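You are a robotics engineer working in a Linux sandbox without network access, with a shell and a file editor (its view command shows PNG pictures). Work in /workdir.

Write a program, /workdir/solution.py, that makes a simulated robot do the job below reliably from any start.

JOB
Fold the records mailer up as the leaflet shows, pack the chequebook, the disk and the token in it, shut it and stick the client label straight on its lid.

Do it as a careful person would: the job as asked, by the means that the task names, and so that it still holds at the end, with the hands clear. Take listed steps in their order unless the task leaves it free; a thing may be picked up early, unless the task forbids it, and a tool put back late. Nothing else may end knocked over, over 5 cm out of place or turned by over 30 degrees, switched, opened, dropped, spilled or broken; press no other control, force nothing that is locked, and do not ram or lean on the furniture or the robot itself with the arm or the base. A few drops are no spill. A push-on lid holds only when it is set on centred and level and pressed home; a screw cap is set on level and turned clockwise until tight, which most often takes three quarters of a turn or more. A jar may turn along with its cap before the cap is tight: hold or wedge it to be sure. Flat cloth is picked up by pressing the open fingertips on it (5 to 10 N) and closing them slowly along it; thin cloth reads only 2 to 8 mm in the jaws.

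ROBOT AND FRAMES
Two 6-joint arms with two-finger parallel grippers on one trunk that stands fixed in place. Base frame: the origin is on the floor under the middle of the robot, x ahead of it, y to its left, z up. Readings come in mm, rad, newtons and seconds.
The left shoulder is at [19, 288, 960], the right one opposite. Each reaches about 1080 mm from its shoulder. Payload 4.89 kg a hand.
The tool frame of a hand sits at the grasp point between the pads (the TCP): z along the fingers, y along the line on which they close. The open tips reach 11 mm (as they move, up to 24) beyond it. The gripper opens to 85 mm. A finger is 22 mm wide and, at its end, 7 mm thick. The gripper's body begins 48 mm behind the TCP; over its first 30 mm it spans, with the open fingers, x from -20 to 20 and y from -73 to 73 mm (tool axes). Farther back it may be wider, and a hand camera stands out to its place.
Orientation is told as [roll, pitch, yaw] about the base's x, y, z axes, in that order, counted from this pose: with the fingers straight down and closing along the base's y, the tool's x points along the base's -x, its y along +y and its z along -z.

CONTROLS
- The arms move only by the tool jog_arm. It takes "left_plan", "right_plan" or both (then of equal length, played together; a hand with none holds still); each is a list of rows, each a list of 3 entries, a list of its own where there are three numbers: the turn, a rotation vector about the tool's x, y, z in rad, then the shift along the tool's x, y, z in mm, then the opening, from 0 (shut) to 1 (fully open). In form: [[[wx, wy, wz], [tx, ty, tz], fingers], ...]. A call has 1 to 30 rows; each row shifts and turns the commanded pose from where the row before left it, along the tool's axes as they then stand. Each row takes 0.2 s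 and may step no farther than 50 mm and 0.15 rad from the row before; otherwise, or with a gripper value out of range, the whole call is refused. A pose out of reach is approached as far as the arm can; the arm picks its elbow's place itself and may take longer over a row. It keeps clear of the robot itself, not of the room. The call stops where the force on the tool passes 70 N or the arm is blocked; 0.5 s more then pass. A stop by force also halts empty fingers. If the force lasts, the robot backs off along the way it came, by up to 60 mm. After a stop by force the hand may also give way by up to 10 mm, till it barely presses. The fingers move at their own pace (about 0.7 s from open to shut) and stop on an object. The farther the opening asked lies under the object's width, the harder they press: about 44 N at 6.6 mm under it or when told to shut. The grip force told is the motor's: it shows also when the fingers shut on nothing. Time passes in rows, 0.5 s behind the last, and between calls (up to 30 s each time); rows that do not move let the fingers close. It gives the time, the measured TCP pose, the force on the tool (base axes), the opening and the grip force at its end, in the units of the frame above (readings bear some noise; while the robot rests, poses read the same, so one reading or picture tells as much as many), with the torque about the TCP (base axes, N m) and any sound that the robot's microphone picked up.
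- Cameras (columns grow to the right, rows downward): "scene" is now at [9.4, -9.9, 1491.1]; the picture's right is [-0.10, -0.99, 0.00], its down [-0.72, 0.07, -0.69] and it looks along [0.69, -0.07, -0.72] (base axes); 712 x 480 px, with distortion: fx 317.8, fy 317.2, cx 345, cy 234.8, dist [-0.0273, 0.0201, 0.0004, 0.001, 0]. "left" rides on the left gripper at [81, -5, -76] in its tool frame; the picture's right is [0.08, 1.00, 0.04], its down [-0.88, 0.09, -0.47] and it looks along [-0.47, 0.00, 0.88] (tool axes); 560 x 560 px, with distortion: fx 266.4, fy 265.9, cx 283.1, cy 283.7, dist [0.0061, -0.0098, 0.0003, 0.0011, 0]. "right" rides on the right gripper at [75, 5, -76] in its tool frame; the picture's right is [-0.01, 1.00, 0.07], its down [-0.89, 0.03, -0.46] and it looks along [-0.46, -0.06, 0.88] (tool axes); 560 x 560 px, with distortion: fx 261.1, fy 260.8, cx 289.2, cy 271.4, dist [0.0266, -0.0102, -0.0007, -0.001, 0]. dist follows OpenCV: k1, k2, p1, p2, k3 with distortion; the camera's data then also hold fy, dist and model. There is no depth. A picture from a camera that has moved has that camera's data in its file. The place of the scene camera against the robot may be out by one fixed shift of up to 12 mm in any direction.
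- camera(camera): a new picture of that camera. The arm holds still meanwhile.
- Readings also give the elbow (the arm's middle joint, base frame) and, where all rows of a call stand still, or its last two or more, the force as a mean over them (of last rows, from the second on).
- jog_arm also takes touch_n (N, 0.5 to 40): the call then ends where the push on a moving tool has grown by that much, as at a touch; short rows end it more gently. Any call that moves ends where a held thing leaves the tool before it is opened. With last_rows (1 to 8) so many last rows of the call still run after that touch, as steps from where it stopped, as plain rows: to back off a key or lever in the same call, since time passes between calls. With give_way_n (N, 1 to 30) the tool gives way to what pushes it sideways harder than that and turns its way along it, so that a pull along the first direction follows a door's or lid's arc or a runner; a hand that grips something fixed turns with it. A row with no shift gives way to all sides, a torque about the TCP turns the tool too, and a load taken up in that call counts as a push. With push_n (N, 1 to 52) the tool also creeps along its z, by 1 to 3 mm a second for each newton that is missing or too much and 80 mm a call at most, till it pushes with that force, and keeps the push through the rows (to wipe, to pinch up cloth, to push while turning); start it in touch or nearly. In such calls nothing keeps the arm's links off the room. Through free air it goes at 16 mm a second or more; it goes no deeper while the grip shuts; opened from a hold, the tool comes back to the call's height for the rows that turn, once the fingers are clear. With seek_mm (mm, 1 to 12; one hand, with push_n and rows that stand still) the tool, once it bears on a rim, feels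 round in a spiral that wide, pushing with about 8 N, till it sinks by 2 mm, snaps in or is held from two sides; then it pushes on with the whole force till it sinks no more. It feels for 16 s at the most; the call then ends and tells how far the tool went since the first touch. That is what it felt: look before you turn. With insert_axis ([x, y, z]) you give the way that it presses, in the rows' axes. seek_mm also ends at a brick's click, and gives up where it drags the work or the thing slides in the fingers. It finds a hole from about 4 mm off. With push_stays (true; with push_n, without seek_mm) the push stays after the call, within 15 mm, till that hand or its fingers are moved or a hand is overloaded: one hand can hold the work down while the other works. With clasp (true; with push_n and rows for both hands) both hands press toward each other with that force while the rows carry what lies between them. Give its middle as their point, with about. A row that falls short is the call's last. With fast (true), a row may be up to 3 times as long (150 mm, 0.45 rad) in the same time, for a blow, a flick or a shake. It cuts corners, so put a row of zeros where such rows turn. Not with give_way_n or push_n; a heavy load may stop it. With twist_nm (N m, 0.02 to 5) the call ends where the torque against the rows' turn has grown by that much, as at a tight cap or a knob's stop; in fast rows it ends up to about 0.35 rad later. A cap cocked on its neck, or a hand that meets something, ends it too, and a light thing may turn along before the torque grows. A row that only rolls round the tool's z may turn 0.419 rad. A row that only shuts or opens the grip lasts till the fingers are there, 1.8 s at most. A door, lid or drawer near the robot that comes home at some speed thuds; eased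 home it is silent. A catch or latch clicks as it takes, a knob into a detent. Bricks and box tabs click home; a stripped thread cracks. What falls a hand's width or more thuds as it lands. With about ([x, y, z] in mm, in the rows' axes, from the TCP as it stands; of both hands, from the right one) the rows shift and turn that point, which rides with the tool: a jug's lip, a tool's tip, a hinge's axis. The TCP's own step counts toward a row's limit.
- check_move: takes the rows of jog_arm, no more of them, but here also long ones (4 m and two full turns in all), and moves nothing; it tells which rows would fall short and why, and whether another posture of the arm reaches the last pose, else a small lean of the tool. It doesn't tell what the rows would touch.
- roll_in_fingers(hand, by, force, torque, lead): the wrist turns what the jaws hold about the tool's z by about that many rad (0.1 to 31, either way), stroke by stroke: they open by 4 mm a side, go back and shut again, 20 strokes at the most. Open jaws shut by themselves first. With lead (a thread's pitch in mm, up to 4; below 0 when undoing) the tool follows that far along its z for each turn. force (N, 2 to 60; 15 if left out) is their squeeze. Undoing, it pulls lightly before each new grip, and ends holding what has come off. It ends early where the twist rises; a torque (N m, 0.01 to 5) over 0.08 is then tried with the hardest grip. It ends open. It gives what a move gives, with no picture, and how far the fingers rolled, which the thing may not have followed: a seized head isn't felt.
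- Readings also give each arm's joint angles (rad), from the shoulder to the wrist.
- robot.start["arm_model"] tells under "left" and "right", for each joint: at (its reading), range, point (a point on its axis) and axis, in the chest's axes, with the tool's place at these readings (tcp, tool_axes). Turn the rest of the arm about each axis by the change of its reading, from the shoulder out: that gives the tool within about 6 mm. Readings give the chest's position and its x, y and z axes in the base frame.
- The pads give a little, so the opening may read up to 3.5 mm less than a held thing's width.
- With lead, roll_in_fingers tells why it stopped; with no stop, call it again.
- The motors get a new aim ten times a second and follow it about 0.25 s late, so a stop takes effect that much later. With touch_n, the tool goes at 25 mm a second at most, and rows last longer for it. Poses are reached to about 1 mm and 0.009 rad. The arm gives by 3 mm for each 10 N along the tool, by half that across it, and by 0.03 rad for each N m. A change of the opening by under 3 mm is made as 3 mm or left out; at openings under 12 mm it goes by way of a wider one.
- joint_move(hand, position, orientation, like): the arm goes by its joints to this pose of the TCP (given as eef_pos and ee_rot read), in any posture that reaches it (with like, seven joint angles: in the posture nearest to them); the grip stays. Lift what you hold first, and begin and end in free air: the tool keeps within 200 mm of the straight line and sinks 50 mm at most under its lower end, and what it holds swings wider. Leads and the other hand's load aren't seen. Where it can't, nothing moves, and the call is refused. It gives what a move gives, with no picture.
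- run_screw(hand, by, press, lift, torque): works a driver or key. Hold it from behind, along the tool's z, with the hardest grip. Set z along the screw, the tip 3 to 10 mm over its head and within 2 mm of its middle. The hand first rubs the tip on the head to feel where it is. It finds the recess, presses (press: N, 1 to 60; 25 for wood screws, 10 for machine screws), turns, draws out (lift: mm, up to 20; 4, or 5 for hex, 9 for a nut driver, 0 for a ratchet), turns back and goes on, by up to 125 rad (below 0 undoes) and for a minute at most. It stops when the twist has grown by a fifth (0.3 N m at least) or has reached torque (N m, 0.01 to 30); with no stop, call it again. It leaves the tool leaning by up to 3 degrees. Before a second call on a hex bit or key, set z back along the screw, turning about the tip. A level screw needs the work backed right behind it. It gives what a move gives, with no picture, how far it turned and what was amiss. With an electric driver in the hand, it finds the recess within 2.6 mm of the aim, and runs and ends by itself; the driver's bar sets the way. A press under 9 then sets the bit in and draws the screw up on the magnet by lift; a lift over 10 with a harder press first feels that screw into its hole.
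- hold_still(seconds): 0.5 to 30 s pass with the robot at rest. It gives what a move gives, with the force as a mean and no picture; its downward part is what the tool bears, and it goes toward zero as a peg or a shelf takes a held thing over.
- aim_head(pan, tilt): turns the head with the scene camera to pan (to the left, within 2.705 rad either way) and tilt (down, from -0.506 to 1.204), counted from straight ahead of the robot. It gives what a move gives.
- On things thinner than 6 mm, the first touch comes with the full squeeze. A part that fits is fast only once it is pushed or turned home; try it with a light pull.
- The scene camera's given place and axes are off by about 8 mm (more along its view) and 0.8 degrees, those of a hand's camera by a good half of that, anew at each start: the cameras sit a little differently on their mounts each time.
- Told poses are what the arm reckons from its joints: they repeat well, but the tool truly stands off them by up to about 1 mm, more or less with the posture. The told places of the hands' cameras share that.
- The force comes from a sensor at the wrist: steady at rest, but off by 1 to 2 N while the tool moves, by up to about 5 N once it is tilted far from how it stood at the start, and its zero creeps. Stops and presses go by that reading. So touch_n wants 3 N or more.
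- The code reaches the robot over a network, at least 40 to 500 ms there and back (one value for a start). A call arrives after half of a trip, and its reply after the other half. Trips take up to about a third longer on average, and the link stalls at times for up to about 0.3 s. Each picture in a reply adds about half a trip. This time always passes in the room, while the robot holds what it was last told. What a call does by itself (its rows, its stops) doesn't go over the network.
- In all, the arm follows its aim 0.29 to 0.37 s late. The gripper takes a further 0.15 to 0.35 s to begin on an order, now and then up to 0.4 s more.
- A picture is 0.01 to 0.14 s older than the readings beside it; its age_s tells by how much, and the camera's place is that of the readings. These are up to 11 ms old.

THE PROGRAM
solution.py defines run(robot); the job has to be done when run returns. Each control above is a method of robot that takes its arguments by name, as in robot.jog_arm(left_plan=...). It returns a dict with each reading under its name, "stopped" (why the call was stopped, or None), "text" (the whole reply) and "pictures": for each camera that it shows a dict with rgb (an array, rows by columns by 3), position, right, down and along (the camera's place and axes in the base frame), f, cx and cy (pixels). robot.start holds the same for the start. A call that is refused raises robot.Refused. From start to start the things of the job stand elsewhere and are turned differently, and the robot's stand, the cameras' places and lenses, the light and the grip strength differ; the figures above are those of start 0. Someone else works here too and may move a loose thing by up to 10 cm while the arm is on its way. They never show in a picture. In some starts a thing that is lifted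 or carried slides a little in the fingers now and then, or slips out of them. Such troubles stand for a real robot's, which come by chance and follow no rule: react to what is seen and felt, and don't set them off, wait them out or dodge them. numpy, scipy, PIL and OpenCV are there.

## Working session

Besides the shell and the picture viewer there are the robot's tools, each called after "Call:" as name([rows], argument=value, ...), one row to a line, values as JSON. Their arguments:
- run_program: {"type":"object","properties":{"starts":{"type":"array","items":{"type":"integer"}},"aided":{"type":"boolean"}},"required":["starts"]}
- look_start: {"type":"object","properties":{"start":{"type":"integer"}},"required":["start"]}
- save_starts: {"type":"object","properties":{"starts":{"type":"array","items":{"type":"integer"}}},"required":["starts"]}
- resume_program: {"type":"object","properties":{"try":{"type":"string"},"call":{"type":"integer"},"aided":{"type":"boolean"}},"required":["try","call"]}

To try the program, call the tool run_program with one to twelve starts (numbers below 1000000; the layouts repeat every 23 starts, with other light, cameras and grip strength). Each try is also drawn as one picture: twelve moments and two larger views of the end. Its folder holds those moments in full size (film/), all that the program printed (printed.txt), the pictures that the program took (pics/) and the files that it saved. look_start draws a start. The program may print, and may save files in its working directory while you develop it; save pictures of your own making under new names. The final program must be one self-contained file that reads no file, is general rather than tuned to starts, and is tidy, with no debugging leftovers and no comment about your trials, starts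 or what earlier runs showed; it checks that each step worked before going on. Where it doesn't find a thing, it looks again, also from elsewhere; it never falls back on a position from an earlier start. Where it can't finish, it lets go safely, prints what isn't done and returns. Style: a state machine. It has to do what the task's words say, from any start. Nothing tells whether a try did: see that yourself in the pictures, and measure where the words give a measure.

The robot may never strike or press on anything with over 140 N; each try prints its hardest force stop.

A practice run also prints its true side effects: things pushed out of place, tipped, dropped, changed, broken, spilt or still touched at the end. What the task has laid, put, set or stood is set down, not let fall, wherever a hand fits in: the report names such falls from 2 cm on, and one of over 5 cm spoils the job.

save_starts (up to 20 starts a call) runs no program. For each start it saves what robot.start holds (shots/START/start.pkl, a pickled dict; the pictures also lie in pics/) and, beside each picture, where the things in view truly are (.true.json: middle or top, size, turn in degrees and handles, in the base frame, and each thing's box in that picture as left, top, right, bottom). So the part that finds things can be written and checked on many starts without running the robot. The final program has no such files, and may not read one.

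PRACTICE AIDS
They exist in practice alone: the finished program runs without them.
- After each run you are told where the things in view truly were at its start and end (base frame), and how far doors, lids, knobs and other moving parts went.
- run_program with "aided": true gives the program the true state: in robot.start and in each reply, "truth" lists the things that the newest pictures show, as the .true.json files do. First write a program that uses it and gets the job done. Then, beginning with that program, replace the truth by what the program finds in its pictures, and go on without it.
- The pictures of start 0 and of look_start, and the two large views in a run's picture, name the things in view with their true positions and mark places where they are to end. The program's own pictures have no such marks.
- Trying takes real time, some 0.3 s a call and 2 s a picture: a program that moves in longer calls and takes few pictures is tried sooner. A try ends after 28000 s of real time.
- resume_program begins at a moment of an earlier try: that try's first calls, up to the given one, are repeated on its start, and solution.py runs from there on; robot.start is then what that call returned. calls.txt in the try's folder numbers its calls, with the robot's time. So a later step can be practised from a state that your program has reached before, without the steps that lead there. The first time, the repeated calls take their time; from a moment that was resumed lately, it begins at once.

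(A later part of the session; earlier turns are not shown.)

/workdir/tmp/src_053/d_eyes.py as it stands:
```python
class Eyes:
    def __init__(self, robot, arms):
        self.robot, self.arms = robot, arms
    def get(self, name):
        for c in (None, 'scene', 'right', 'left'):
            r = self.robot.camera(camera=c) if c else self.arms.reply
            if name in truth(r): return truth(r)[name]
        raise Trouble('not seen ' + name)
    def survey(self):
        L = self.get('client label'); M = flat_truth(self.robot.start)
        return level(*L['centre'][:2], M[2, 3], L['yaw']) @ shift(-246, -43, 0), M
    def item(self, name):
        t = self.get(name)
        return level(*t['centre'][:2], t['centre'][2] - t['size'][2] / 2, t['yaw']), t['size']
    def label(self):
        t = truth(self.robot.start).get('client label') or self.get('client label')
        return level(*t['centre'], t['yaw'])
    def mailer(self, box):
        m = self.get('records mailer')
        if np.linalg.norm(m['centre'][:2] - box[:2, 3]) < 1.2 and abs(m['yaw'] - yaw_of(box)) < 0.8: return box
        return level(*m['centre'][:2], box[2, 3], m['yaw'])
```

```bash
cd /workdir && wc -l src/*.py && ls runs | tail -15 && cat runs/065_start92/printed.txt && ls runs/065_start92 runs/065_start92/pics | head -100
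```

```text
  107 src/a_geom.py
  117 src/b_arms.py
  274 src/c_shapes.py
  159 src/d_eyes.py
  842 src/e_job.py
 1499 total
063_start7
063_start9
064_start9
065_start100
065_start101
065_start103
065_start104
065_start105
065_start108
065_start109
065_start92
065_start93
065_start96
065_start97
065_start99
pack: the disk is not where it seemed to be
pack: the disk is not where it seemed to be
pack: the disk is not where it seemed to be
pack: the disk is not where it seemed to be
pack: the disk is not where it seemed to be
pack: the disk is not where it seemed to be
Not done: pack the disk, pack the token, shut the mailer, stick the label on
runs/065_start92:
calls.txt
film
film.png
pics
printed.txt
solution.py

runs/065_start92/pics:
000_left.json
000_left.png
000_right.json
000_right.png
000_scene.json
000_scene.png
001_scene.json
001_scene.png
005_right.json
005_right.png
007_right.json
007_right.png
010_right.json
010_right.png
015_left.json
015_left.png
017_left.json
017_left.png
020_scene.json
020_scene.png
025_right.json
025_right.png
027_right.json
027_right.png
030_right.json
030_right.png
032_right.json
032_right.png
036_scene.json
036_scene.png
038_right.json
038_right.png
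051_right.json
051_right.png
053_right.json
053_right.png
056_right.json
056_right.png
058_right.json
058_right.png
061_right.json
061_right.png
065_scene.json
065_scene.png
069_right.json
069_right.png
071_right.json
071_right.png
074_right.json
074_right.png
076_right.json
076_right.png
079_right.json
079_right.png
082_scene.json
082_scene.png
085_right.json
085_right.png
097_right.json
097_right.png
112_right.json
112_right.png
113_scene.json
113_scene.png
145_scene.json
145_scene.png
146_left.json
146_left.png
147_right.json
147_right.png
160_scene.json
160_scene.png
161_left.json
161_left.png
162_right.json
162_right.png
176_scene.json
176_scene.png
177_left.json
177_left.png
178_right.json
178_right.png
195_scene.json
195_scene.png
196_left.json
196_left.png
197_right.json
197_right.png
209_scene.json
209_scene.png
210_left.json
```

```bash
cd /workdir && cat src/d_eyes.py
```

```text
# ---------------------------------------------------------------- finding things

ITEM_SIZES = {'chequebook': (91, 53, 15), 'disk': (86, 53, 16), 'token': (70, 42, 16)}
DESK_LEVEL = shift(800, 0, 740)            # where the search for the blank begins
NEUTRAL_TINT = (0.015, 0.05)               # midway between card and desk pad, without a colour cast
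ORIGIN = values_of(np.eye(4))


def block(size):
    return np.ones((size, size), np.uint8)


class Eyes:
    """Finds the things of the job. The flat blank on its blue pad is the gauge for places and colours."""

    def __init__(self, robot):
        self.robot = robot
        self.mounts = {camera: np.zeros(6) for camera in CAMERAS}
        self.tints = {}
        self.pad = None

    def shot(self, camera):
        return Shot(camera, self.robot.camera(camera=camera)['pictures'][camera], self.mounts[camera])

    def on_pad(self, shot):
        return shot.mask(pad_shape(values_of(self.pad)), -3)

    def warmth(self, shot):
        """0 for the pad's tint, 1 for the card's."""
        card, pad = self.tints[shot.camera]
        return (shot.tint - pad) @ (card - pad) / max((card - pad) @ (card - pad), 1e-3)

    def find_blank(self):
        """The flat blank's rough place, and with it the pad's, from the head's camera."""
        shot = self.shot('scene')
        warm = shot.tint.sum(-1)
        warm = np.clip(warm - np.median(warm), -0.5, 0.5)
        contrast, blank = shot.search(warm, mailer_shape(ORIGIN), DESK_LEVEL, (1400, 1800), 8, range(0, 360, 6), 30)
        require(contrast > 0.25, 'the flat mailer is not in view')
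        slabs = mailer_shape(values_of(blank))
        self.tints['scene'] = shot.tint_of(shot.mask(slabs, -2)), shot.tint_of(shot.mask(slabs, 8) & ~shot.mask(slabs, 3))
        fit = self.fit_blank([shot], blank, dict(x=50, y=50, z=30, yaw=10))
        blank = place_of(fit.refine((8, 6, 4, 3, 3)))
        blue = np.maximum(ramp(self.warmth(shot), 0.45, 0.15), shot.mask(mailer_shape(fit.values), 2))
        contrast, self.pad = shot.search(blue, pad_shape(ORIGIN), shift(*blank[:3, 3]), (1400, 1400), 10, range(-90, 90, 3), 30)
        require(fit.match > 0.6 and contrast > 0.5, 'the flat mailer and its pad are not in full view')
        return blank

    def fit_blank(self, shots, blank, spread):
        return Fit(mailer_shape, values_of(blank), spread, shots, lambda shot: ramp(self.warmth(shot), 0.3, 0.85))

    def calibrate(self, shots, blank, doubt):
        """Place the blank, the pad and the cameras' mounts so that all shots agree; `doubt` is that of the height."""
        slabs = mailer_shape(values_of(blank))
        for camera in CAMERAS:
            self.tints[camera] = np.mean([(shot.tint_of(shot.mask(slabs, -3)), shot.tint_of(self.on_pad(shot) & ~shot.mask(slabs, 3)))
                                          for shot in shots if shot.camera == camera], 0)
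        fit = self.fit_blank(shots, blank, dict(x=50, y=50, z=doubt, yaw=10))
        blank = place_of(fit.refine((30, 24, 18, 12, 8, 6, 4, 3, 3, 3), CAMERAS))
        require(fit.match > 0.6, 'the cameras do not agree on the flat mailer')
        fit = Fit(pad_shape, dict(values_of(self.pad), z=blank[2, 3]), dict(x=50, y=50, yaw=10), shots,
                  lambda shot: ramp(self.warmth(shot), 0.45, 0.15))
        self.pad = place_of(fit.refine((30, 20, 12, 8, 5, 3)))
        return blank

    def desk_edge(self, shot):
        """The x, in the pad's frame, at which the desk ends toward the robot."""
        strip = self.pad @ level(-570, 0, -PAD_THICKNESS, 180)
        view = shot.from_above(np.dstack([shot.light, 3 * shot.tint]), strip, (330, 400), 5)
        change = np.linalg.norm(np.median(view[:, 3:] - view[:, :-3], 0), axis=-1)
        return -417 - 5 * np.argmax(np.append(change, 1) > 0.12)

    def card(self, shot, slabs):
        """How like the mailer each pixel is: warm in tint, and of a colour that the desk beside it lacks."""
        warm, near = ramp(self.warmth(shot), 0.45, 0.8), shot.mask(slabs, 45)
        card = near & (warm > 0.9) & (self.on_pad(shot) | shot.mask(slabs, -4))
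        desk = near & (warm > 0.3) & ~card & ~shot.mask(slabs, 6)
        colours = np.dstack([(shot.light - 2.5) / 0.1, (shot.tint - self.tints[shot.camera][0] + 0.3) / 0.025])
        bins = np.clip(colours, 0, 31).astype(int) @ (32 ** 2, 32, 1)
        of_card, of_desk = (gaussian_filter(np.bincount(bins[part], minlength=32 ** 3).reshape(32, 32, 32) * 1.0, 0.7).ravel()
                            for part in (card, desk))
        return warm * cv2.GaussianBlur(((of_card + 0.5) / (of_card + of_desk + 0.7))[bins], (0, 0), 0.8)

    def mailer(self, box, folds, loose, cameras):
        """The mailer's fit, from where it was last seen; the creases in `loose` may stand well off `folds`."""
        guess, shots = dict(folds, tilt=0, rock=0, **values_of(box)), [self.shot(camera) for camera in cameras]
        spread = dict({name: 10 if name in loose else 1 for name in CREASES}, x=20, y=20, yaw=10, tilt=0.7)
        if 0 < folds['back wall'] < 45:
            spread['rock'] = 8             # the lid may outweigh the rest
        fits = []
        for _ in range(4):
            fit = Fit(mailer_shape, guess, spread, shots, lambda shot: self.card(shot, mailer_shape(guess)))
            place = place_of(fit.refine((20, 14, 10, 7, 5, 4, 3, 3)))
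            fits.append(fit)
            if fit.match < 0.45:
                guess = fit.slide((40, 20, 20, 10, 10, 5))
            elif apart(place, place_of(guess))[0] > 12:
                guess = dict(guess, **values_of(place))
            else:
                return fit
        fit = max(fits, key=lambda fit: fit.match)
        require(fit.match > 0.33, 'the mailer does not look as it should')
        return fit

    def paint(self, shot, name):
        """How like this item each pixel is: green, red, or yellow beside dark keys and print."""
        red, yellow = np.moveaxis(shot.tint - np.mean(self.tints[shot.camera], 0) + NEUTRAL_TINT, -1, 0)
        paints = {'chequebook': ramp(np.minimum(-red, yellow + 0.05), 0.05, 0.4), 'disk': ramp(red - abs(yellow), 0.15, 0.6)}
        others = cv2.dilate(ramp(sum(paints.values()), 0.05, 0.45), block(5))
        busy = cv2.morphologyEx(shot.light, cv2.MORPH_GRADIENT, block(9 if shot.camera == 'scene' else 15))
        wood = np.clip(np.percentile(yellow - abs(red), 85), 0.1, 0.25)
        paints['token'] = ramp(yellow - abs(red) - wood, 0, 0.3) * ramp(busy, 0.15, 0.4) * (1 - others)
        return paints[name]

    def item(self, shot, name, plane, size):
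        """The item's values, if the shot shows it standing on this patch of the plane."""
        length, width, height = ITEM_SIZES[name]
        print_size = 2 * int(8 * shot.focus[0] / apart(shot.eye(), plane)[0]) + 1
        paint = cv2.morphologyEx(cv2.medianBlur(self.paint(shot, name).astype(np.float32), 3), cv2.MORPH_CLOSE, block(print_size))
        contrast, place = shot.search(paint, [slab(centred(length, width), 0, 0)], shift(0, 0, 0.8 * height) @ plane,
                                      size, 4, range(0, 180, 12), 15)
        guess = dict(values_of(place), z=plane[2, 3], length=length, width=width, height=height)
        fit = Fit(item_shape, guess, dict(x=20, y=20, yaw=20, length=4, width=3), [shot], lambda _: paint)
        fit.refine((10, 7, 5, 4, 3))
        return fit.values if contrast > 0.17 and fit.match > 0.5 else None

    def dispenser(self):
        """The rough place of the label, at the front of the dispenser's dark body."""
        shot = self.shot('scene')
        on_pad = self.on_pad(shot)
        dark = ramp(shot.rgb[..., 2] / np.median(shot.rgb[on_pad, 2]), 0.75, 0.55) * on_pad
        contrast, body = shot.search(dark, [slab(centred(90, 150), 0, 0)], self.pad @ shift(0, 0, 35), PAD_SIZE, 5, [0], 25)
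        require(contrast > 0.4, 'the label dispenser is not in view')
        away = unit((body - shot.eye())[:3, 3] * (1, 1, 0))
        return shift(*45 * away) @ body @ shift(0, -70, 35)

    def label(self, shots, outline, near, span, **spread):
        """The label's values, if it lies within `span` of the values `near`; `outline` is the part that stands out."""
        def shape(values, outline=outline):
            return [apply(label_frame(values), slab(outline, 0, 0))]

        def white(shot):
            return np.log(shot.rgb.min(-1) + 10)

        def paper(shot):
            face = shot.mask(shape(guess, 0.85 * LABEL))
            return np.maximum(face, ramp(white(shot) - np.percentile(np.append(white(shot)[face], 0), 80), -0.45, -0.1))
        last = shots[-1]
        ground = cv2.morphologyEx(white(last), cv2.MORPH_CLOSE, block(7))
        score = ramp(ground - np.median(ground[self.on_pad(last)]), 0, 0.7)
        contrast, place = last.search(score, [slab(LABEL, 0, 0)], label_frame(near), (100 + 2 * span,) * 2, 2, [0], 12)
        dx, dy = (place - label_frame(near))[:2, 3]
        guess = dict(near, x=near['x'] + dx, y=near['y'] + dy)
        fit = Fit(shape, guess, dict(spread, x=20, y=20, yaw=10), shots, paper)
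        fit.refine((12, 8, 6, 4, 3, 3))
        return fit.values if contrast > 0.2 and fit.match > 0.55 else None
```

```bash
cd /workdir && sed -n 1,430p src/e_job.py
```

```text
# ---------------------------------------------------------------- the job

ITEMS = tuple(ITEM_SIZES)
WALL_REST = 85                             # where a well creased wall springs back to
SIDE_REST = (22, 42, 59)                   # the same for the three creases of a side that is let go unlocked
LID_REST = -16                             # the open lid leans back
LID_TOP = 72
LABEL_PLACE = shift(19, 3, LID_TOP)        # in the mailer's frame, as the leaflet shows it
OVER_SLOTS = tool((-83, 0, 8), (33, 0), -X, 55, (-11, 0))
BEFORE_FRONT_WALL = tool((-30, -142, 9), (-20, -45), -X)

# Views: distance from the target, lean of the wrist, swing of that lean off the way to the arm, roll of the camera.
SURVEY_VIEWS = {'right': ((330, 20, 0, 0), (300, 30, 50, 75), (300, 30, -50, -75)), 'left': ((400, 42, 0, 0), (400, 42, 20, 70))}
LABEL_VIEWS = ((150, 34, 0, -60), (115, 42, 0, -105), (130, 38, 0, -90), (170, 36, 20, -90))

CARRY_STEP = 25                            # mm a row, with an item in the hand
ATTEMPTS = 6
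RETRY_FROM = {'survey': 'find_blank', 'break_creases': 'fetch_blank', 'square_walls': 'fold_left_ears',
              'roll_right_wall': 'fold_left_ears', 'lock_right_wall': 'fold_left_ears',
              'roll_left_wall': 'take_right_wall', 'lock_left_wall': 'take_right_wall', 'stick_label': 'fetch_label'}


def both(name, angle):
    return {f'{side} {name}': angle for side in HANDS}


def side_folds(side, angles):
    return {f'{side} {name}': angle for name, angle in zip(('outer wall', 'wall top', 'inner wall'), angles)}


def footprint(slabs):
    return cv2.convexHull(np.concatenate(slabs)[:, 0, :2].astype(np.float32))


def crowds(item, outline, margin):
    """Whether the item, with a margin all round, reaches into a convex outline."""
    grown = dict(item, length=item['length'] + 2 * margin, width=item['width'] + 2 * margin)
    return cv2.intersectConvexConvex(footprint(item_shape(grown)), outline)[0] > 0


def along_item(item, distance, **size):
    return dict(item, **values_of(place_of(item) @ shift(distance, 0, 0)), **size)


def lid_frame(angle):
    """In the mailer's frame: z runs from the lid's hinge along the lid, y out of its top."""
    return shift(0, 59, 70.5) @ turn(X, angle)


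def flap_frame(lid, angle):
    return lid_frame(lid) @ shift(0, 0, 114.8) @ turn(X, angle)


def label_pinch(point, slant, gap=0):
    """The lower fingertip under the label at `point`; the hand is swung by `slant` in the plane of its pads."""
    return tool(point, (0, -62), -X, gap, (0, -gap / 2)) @ turn(Y, -slant, (0, 0, tip_reach(gap)))


class Job:
    """State machine: each state does one step, checks it and names the next state."""

    def __init__(self, robot):
        self.robot, self.arms, self.eyes = robot, Arms(robot), Eyes(robot)
        self.to_do = ['fold the mailer', *(f'pack the {name}' for name in ITEMS), 'shut the mailer', 'stick the label on']
        self.failures = Counter()
        self.resume = None                         # the state to go on with after a mishap
        self.box = None                            # the mailer's frame
        self.folds = dict.fromkeys(CREASES, 0)
        self.locked = set()                        # creases that cannot spring back any more
        self.items = {}                            # as last seen
        self.surveyed = None
        self.desk_edge = None
        self.slant = 0                             # of the hand that holds the label

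    # ---- moves in the mailer's frame

    def placed(self, way):
        return [w if np.ndim(w) == 0 else self.box @ w for w in way]

    def stroke(self, hand, way, **options):
        return self.arms.stroke(hand, self.placed(way), **options)

    def over(self, hand, goal, height, gap=None, step=45):
        """Rise to `height` over the pad, cross to `goal` (base frame) and come down on it."""
        def raised(T):
            return shift(0, 0, max(0, self.eyes.pad[2, 3] + height - T[2, 3])) @ T
        opening = [] if gap is None else [gap]
        self.arms.travel(hand, [raised(self.arms.pose(hand)), *opening, raised(goal), goal], step)

    def reach(self, hand, goal, gap=0, height=130):
        self.over(hand, self.box @ goal, height, gap)

    def work_place(self):
        """On the near end of the desk pad, facing the robot: both arms reach the mailer there."""
        return self.eyes.pad @ level(-245, -30, 0, np.clip(-80 - yaw_of(self.eyes.pad), -60, -45))

    def nearer_hand(self):
        return min(HANDS, key=lambda hand: np.linalg.norm(self.work_place()[:2, 3] - self.arms.base[hand]))

    def stand_clear(self, hand):
        """Out of the other arm's way and of the head's view."""
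        place = (520, self.work_place()[1, 3] - SIDE[hand] * 430, self.eyes.pad[2, 3] + 290)
        self.over(hand, tool(place), 250)

    def stand_by(self, hand, forward=18):
        """Over the work place, with the mailer in the hand's view."""
        s = SIDE[hand]
        self.over(hand, self.work_place() @ tool((0, 20, 20), (s * 32, -forward), (s, -0.6, 0)) @ shift(0, 0, -320), 200, 85)

    def pinch(self, hand, what):
        require(0.8 < self.arms.grip(hand, 0) < 5, f'the {what} is not in the jaws')

    def hold_base(self, hand, place, lean, camera, gap=0):
        self.reach(hand, touching((*place, 7), Z, lean, camera), gap)
        self.arms.press(hand, 32)

    def view(self, hand, target, distance, lean, swing, roll):
        """A shot of the target by this hand's camera."""
        home = unit([*(self.arms.base[hand] - target[:2]), 0])
        leans = np.degrees(np.arctan(np.tan(np.radians(lean)) * apply(turn(Z, swing), home)[:2]))
        self.over(hand, tool(target, leans, apply(turn(Z, roll), home)) @ shift(0, 0, -distance), 200, 85)
        return self.eyes.shot(hand)

    def look(self, folds=(), cameras=CAMERAS):
        """Find the mailer anew, and check that the creases in `folds` have gone to about these angles."""
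        expected = {**self.folds, **dict(folds)}
        fit = self.eyes.mailer(self.box, expected, {name for name in CREASES if expected[name]} - self.locked, cameras)
        self.box = place_of(fit.values)
        for name in CREASES:
            if expected[name] - self.folds[name] > 50:
                if_unfolded = fit.match_if(name, self.folds[name])
                require(fit.match > if_unfolded + 0.01 and abs(fit.values[name] - expected[name]) < 22,
                        f'the {name} has not stayed folded')
        self.folds = expected
        return fit

    # ---- finding the work

    def find_blank(self):
        looks = self.failures['find_blank'] + self.failures['survey']
        if looks:
            pan, tilt = self.robot.start['head pan, tilt']
            self.robot.aim_head(pan=pan + (0.35, 0, -0.35)[looks % 3], tilt=tilt)
            for hand in HANDS:
                self.arms.travel(hand, [tool((480, -SIDE[hand] * 600, self.robot.start[hand + '_eef_pos'][2] + 40))])
        self.box = self.eyes.find_blank()
        return 'survey'

    def survey(self):
        shots = []
        for hand, views in SURVEY_VIEWS.items():
            self.stand_clear(OTHER[hand])
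            shots += [self.view(hand, apply(self.box, (0, 70, 0)), *view) for view in views]
        self.stand_clear(hand)
        shots.append(self.eyes.shot('scene'))
        self.box = self.eyes.calibrate(shots, self.box, 30)
        self.surveyed = shots, self.box
        self.desk_edge = self.eyes.desk_edge(shots[-1])
        return 'clear_space'

    # ---- handling the items

    def note_items(self, shot, names, middle, size):
        """Remember where the shot shows these items outside the mailer; tells which it shows."""
        plane = self.eyes.pad @ shift(*middle[:2], -PAD_THICKNESS / 2)
        seen = {name: self.eyes.item(shot, name, plane, (size, size)) for name in names}
        base = footprint(mailer_shape(values_of(self.box))[:1])
        seen = {name: item for name, item in seen.items() if item and not (self.locked and crowds(item, base, -5))}
        self.items.update(seen)
        return seen

    def find_items(self, hand, names):
        """Look down on the near end of the desk, from one place after another, till all of them have been seen."""
        missing = set(names)
        for middle in ((-390, -30, 0), (-330, 110, 0), (-400, -170, 0), (-480, 60, 0)):
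            shot = self.view(hand, apply(self.eyes.pad, middle), 290, 0, 0, 0)
            missing -= set(self.note_items(shot, missing, middle, 640))
            if not missing:
                return
        self.stand_clear(hand)
        missing -= set(self.note_items(self.eyes.shot('scene'), missing, (-130, 0), 1000))
        require(not missing, 'not in view: ' + ', '.join(missing))

    def over_item(self, hand, item, height):
        """Fingers straight down across the item, with the camera on the side toward the arm."""
        place = place_of(item)
        camera = place[:3, 0] * np.sign((self.arms.base[hand] - place[:2, 3]) @ place[:2, 0])
        return tool(place[:3, 3] + height * Z, camera=camera, gap=item['width'])

    def pick(self, hand, name):
        """Take the item with the fingertips just off the desk. It may have been moved since it was last seen."""
        arms = self.arms
        for _ in range(5):
            before = self.items[name]
            self.over(hand, self.over_item(hand, before, 46), 90, before['width'] + 20)
            if not self.note_items(self.eyes.shot(hand), [name], (inv(self.eyes.pad) @ place_of(before))[:, 3], 280):
                self.find_items(hand, [name])
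            elif apart(place_of(before), place_of(self.items[name]))[0] < 12:
                break
        else:
            raise Trouble(f'the {name} is not where it seemed to be')
        item = self.items[name]
        arms.travel(hand, [self.over_item(hand, item, 24)])
        arms.feel_down(hand, 32)
        if arms.tips(hand)[2] > item['z'] + 9:
            self.make_room(hand, name)
            raise Trouble(f'the fingers had no room beside the {name}')
        arms.nudge(hand, (tip_reach(item['width']) - tip_reach(arms.opening(hand)) + 1) * Z)
        require(abs(arms.grip(hand, item['width'] - 9) - item['width']) < 7, f'the {name} is not in the jaws')
        arms.carrying.add(hand)

    def can_slide(self, item, moved):
        """Whether the item stays on the desk, and runs neither against the pad's edge nor against the mailer."""
        x, y = (inv(self.eyes.pad) @ place_of(moved))[:2, 3]
        edges = footprint(pad_shape(values_of(self.eyes.pad))), footprint(mailer_shape({**self.folds, **values_of(self.box)}))
        on_desk = x > self.desk_edge + 40 and abs(y) < PAD_SIZE[1] / 2 - 20
        return on_desk and all(crowds(moved, edge, -3) <= crowds(item, edge, -3) for edge in edges)

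    def make_room(self, hand, name):
        """Push the item, or one beside it, lengthwise till the fingers have room on both its sides."""
        def free(shape, of_all_but, margin):
            return not any(crowds(shape, footprint(item_shape(after[other])), margin) for other in after if other != of_all_but)
        middle = place_of(self.items[name])[:3, 3]
        seen = self.note_items(self.view(hand, middle, 250, 0, 0, 0), ITEMS, apply(inv(self.eyes.pad), middle), 360)
        seen[name] = self.items[name]
        for distance, (mover, item), way in product(range(20, 91, 10), seen.items(), (1, -1)):
            pusher = along_item(item, -way * (item['length'] / 2 + 17), length=22, width=20)
            after = {**seen, mover: along_item(item, way * distance)}
            jaws = along_item(after[name], 0, length=22, width=after[name]['width'] + 36)
            if free(pusher, mover, 9) and free(after[mover], mover, -2) and free(jaws, name, 4) and self.can_slide(item, after[mover]):
                self.over(hand, self.over_item(hand, pusher, 30), 90, pusher['width'])
                self.arms.feel_down(hand, 24)
                self.arms.nudge(hand, place_of(item)[:3, 0] * way * (distance + 6), step=6)
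                return

    def set_down(self, hand):
        require(self.arms.feel_down(hand, 110, step=2), 'nothing was felt under the thing in the hand')
        self.arms.release(hand, 9)

    def is_parked(self, item):
        """Whether it lies in front of the pad, out of the way of the blank and of the hand that lifts its left side."""
        x, y = (inv(self.eyes.pad) @ place_of(item))[:2, 3]
        swept = footprint(mailer_shape(values_of(self.box)) + mailer_shape(values_of(self.work_place())))
        return x < -PAD_SIZE[0] / 2 - 45 and y < 130 and not crowds(item, swept, 3)

    def parking_place(self, hand, name):
        """A free place on the bare desk between the pad and the robot."""
        others = [footprint(item_shape(item)) for other, item in self.items.items() if other != name]
        for x, y in product((max(self.desk_edge + 55, -505), -430), range(-188, 130, 4)):
            item = dict(self.items[name], **values_of(self.eyes.pad @ level(x, y, -PAD_THICKNESS, 90)))
            in_reach = np.linalg.norm(place_of(item)[:2, 3] - self.arms.base[hand]) > 300
            if in_reach and self.is_parked(item) and not any(crowds(item, other, 12) for other in others):
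                return item
        raise Trouble(f'there is no room to put the {name} aside')

    def clear_space(self):
        hand = self.nearer_hand()
        self.stand_clear(OTHER[hand])
        self.find_items(hand, ITEMS)
        for name in ITEMS:
            if not self.is_parked(self.items[name]):
                place = self.parking_place(hand, name)
                self.pick(hand, name)
                self.over(hand, self.over_item(hand, place, 9), 47, step=CARRY_STEP)
                self.set_down(hand)
                self.items[name] = place
        return 'feel_height'

    # ---- folding

    def feel_height(self):
        """Touch the pad at the work place, and bring the cameras in line with that."""
        hand = self.nearer_hand()
        self.over(hand, self.work_place() @ tool((-40, -50, 12), camera=-Y, gap=20), 90, 20)
        require(self.arms.feel_down(hand, 20, step=2), 'the pad was not felt where it was seen')
        shots, blank = self.surveyed
        rise = self.arms.tips(hand)[2] - blank[2, 3]
        require(abs(rise) < 7, 'something lies on the work place')
        self.box = self.eyes.calibrate(shots, shift(0, 0, rise) @ blank, 0.1)
        return 'fetch_blank'

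    def take_blank(self):
        """Put the fingertips in the two left slots and pinch what lies between; tells the hand's pose on the blank."""
        hand, arms = 'right', self.arms
        self.stroke(hand, [55, OVER_SLOTS])
        arms.feel_down(hand, 14)
        arms.nudge(hand, -2.5 * Z)
        require(abs(arms.grip(hand, 28) - 36.5) < 3, 'the fingers have missed the slots')
        arms.carrying.add(hand)
        held = inv(self.box) @ arms.pose(hand)
        return shift(0, -held[1, 3], 0) @ held

    def fetch_blank(self):
        hand, arms = 'right', self.arms
        self.stand_clear('left')
        for _ in range(4):
            before = self.box
            self.reach(hand, shift(0, 0, 16) @ OVER_SLOTS, 55)
            if self.look(cameras=(hand, 'scene')).values['back wall'] < 8:
                self.folds['back wall'] = 0
            if apart(before, self.box)[0] < 5:
                break
        held = self.take_blank()
        try:
            arms.travel(hand, [shift(0, 0, 4) @ arms.pose(hand)])
            self.box = self.work_place()
            self.stroke(hand, [shift(0, 0, 4) @ held], rad=0.07)
            self.stroke(hand, [held])
        finally:
            self.box = place_of(dict(values_of(arms.pose(hand) @ inv(held)), z=self.box[2, 3]))
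        arms.release(hand, 18)
        return 'break_creases'

    def wall_push(self, s, end, angle, lean, radius):
        """The fingers of side `s` behind the front (end -1) or the back wall (end 1) at this angle."""
        along = np.array([0, end * cos(angle), sin(angle)])
        behind = np.array([0, end * sin(angle), -cos(angle)])
        give = np.interp(angle, (130, 145, 162), (0, 7, 13))
        return touching((s * 30, end * 59, 1.5 - give) + radius * along + 1.5 * behind, behind, (s * 20, lean), s * X)

    def front_wall_arc(self, end):
        return [self.wall_push(-1, -1, a, np.interp(a, (70, 150), (-45, -10)), np.interp(a, (20, 90), (60, 54)))
                for a in range(18, end + 1, 9)]

    def break_creases(self):
        """Start the back crease by tipping the blank on it; that lets a finger under the front wall, too."""
        def tipped(*angles):
            return [shift(0, 0, 2) @ rocked_back(angle) @ held for angle in angles]
        self.reach('left', BEFORE_FRONT_WALL, height=70)
        held, arc = self.take_blank(), self.front_wall_arc(45)
        if not self.folds['back wall']:
            self.folds['back wall'] = 12
            self.stroke('right', tipped(11, 22, 34, 45))
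            self.stroke('right', tipped(34, 22, 13))
        self.stroke('right', tipped(13))
        self.stroke('left', arc[:1])
        self.stroke('right', tipped(9))
        self.arms.release('right', 18)
        self.folds['front wall'] = 17
        self.hold_base('right', (40, 24), (18, 0), -Y)
        self.stroke('left', arc)
        self.stroke('left', arc[::-1] + [BEFORE_FRONT_WALL])
        self.stand_by('left')
        seen = self.look().values
        require(seen['back wall'] > 5 and seen['front wall'] > 8, 'the long creases have not given')
        return 'raise_back_wall'

    def raise_back_wall(self):
        def finger(x, y, z, out, back):
            return tool((x, y, z), (out, back), X)
        self.hold_base('left', (-25, -38), (0, -38), -Y, 40)
        self.reach('right', finger(100, 266, 28, 48, -14))
        self.stroke('right', [finger(70, 266, 28, 48, -14), finger(70, 260, 65, 50, -14), finger(70, 238, 110, 50, -6),
                              finger(70, 208, 145, 50, 4), finger(70, 165, 178, 48, 16), finger(68, 112, 195, 42, 28),
                              finger(55, 80, 190, 25, 32)])
        self.stroke('right', [finger(35, 80, 120, 20, 32), finger(30, 74, 70, 20, 32)])
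        arc = [self.wall_push(1, 1, a, np.interp(a, (90, 150), (32, 10)), 54) for a in range(90, 163, 9)]
        self.stroke('right', arc, rest=2)
        self.stroke('right', arc[::-1] + [finger(70, 95, 40, 35, 35), finger(170, 125, 40, 40, 25)])
        self.stand_by('right')
        self.look({'back wall': 81, 'lid': LID_REST, **both('back ear', -36)})
        return 'raise_front_wall'

    def raise_front_wall(self):
        self.hold_base('right', (40, 24), (18, 0), -Y)
        self.reach('left', BEFORE_FRONT_WALL, height=70)
        arc = self.front_wall_arc(162)
        self.stroke('left', arc, rest=2)
        self.stroke('left', arc[:6:-1] + [tool((-30, -100, 45), (-20, -35), -X)])
        self.stand_by('left')
        self.stand_by('right')
        self.look({'front wall': WALL_REST, **both('front ear', -38)})
        return 'fold_right_ears'

    def ear_push(self, s, end, angle):
        wall = np.interp(angle, (110, 170), (80, 70)) if end > 0 else 80
        up = np.array([0, end * cos(wall), sin(wall)])
        inward = np.array([0, -end * sin(wall), cos(wall)])
        along = s * X * cos(angle) + inward * sin(angle)
        behind = s * X * sin(angle) - inward * cos(angle)
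        lean = (s * 42, np.interp(angle, (20, 130), (0, -26)) if end > 0 else np.interp(angle, (110, 170), (0, 18)))
        height = np.interp(angle, (60, 140), (22, 15 if end > 0 else 33))
        return touching((s * 87.5, end * 59, 1.5) + height * up + 40 * along + 1.5 * behind, behind, lean, s * X)

    def on_front_wall(self, hand, angle, sunk=0):
        s = SIDE[hand]
        return shift(0, 0, -sunk) @ turn(X, 90 - angle, (0, -59, 1.5)) @ tool((s * 35, -59, 30), (s * 20, 0), s * X, 3)

    def fold_ears(self, hand):
        """Turn one side's ears in while the other hand holds the front wall."""
        s, holder = SIDE[hand], OTHER[hand]
        self.reach(holder, self.on_front_wall(holder, WALL_REST), 30)
        self.pinch(holder, 'front wall')
        self.stroke(holder, [self.on_front_wall(holder, 80, sunk=4)])
        for end in (1, -1):
            start = tool((s * 165, end * 122, 24), (s * 42, 0), s * X)
            self.reach(hand, start, height=0)
            self.stroke(hand, [shift(-s * 50, 0, 0) @ start] + [self.ear_push(s, end, a) for a in np.linspace(-40, 174, 13)], rest=1)
            self.stroke(hand, [self.ear_push(s, end, a) for a in (150, 125, 100, 75)] + [tool((s * 165, end * 8, 30), (s * 42, 0), s * X)])

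    def side_point(self, s, folds, radius):
        """A point on the back of an inner wall, and the normal there, with the side's three creases at `folds`."""
        angles = np.cumsum([*folds, -90])
        ways = np.column_stack([s * cos(angles), 0 * angles, sin(angles)])
        return np.array([s * 90.8, 0, 1.5]) + (69.2, 7.3, radius, 1.5) @ ways, ways[3]

    def side_push(self, s, folds, radius, lean, gap):
        """The upper finger behind the inner wall."""
        point, normal = self.side_point(s, folds, radius)
        edge = 7 if normal @ (-s * cos(lean), 0, sin(lean)) < 0 else 0
        return tool(point, (s * lean, 0), -Y, gap, (0, s * (gap / 2 + edge)))

    def fold_right_ears(self):
        self.fold_ears('right')
        self.stand_by('right')
        self.stroke('left', [self.on_front_wall('left', WALL_REST)])
        self.arms.grip('left', 25)
        self.stand_by('left')
        self.look({'right front ear': 88, 'right back ear': 88, 'back wall': 70})
        return 'fold_left_ears'

    def fold_left_ears(self):
        self.fold_ears('left')
        self.stand_by('left')
        seen = self.look({'left front ear': 88, 'left back ear': 88, 'back wall': 66, 'front wall': 80}).values
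        self.folds['back wall'] = seen['back wall']
        return 'square_walls'

    def square_walls(self):
        """Pinch the left back ear and turn it down to the floor, which stands the back wall upright."""
```

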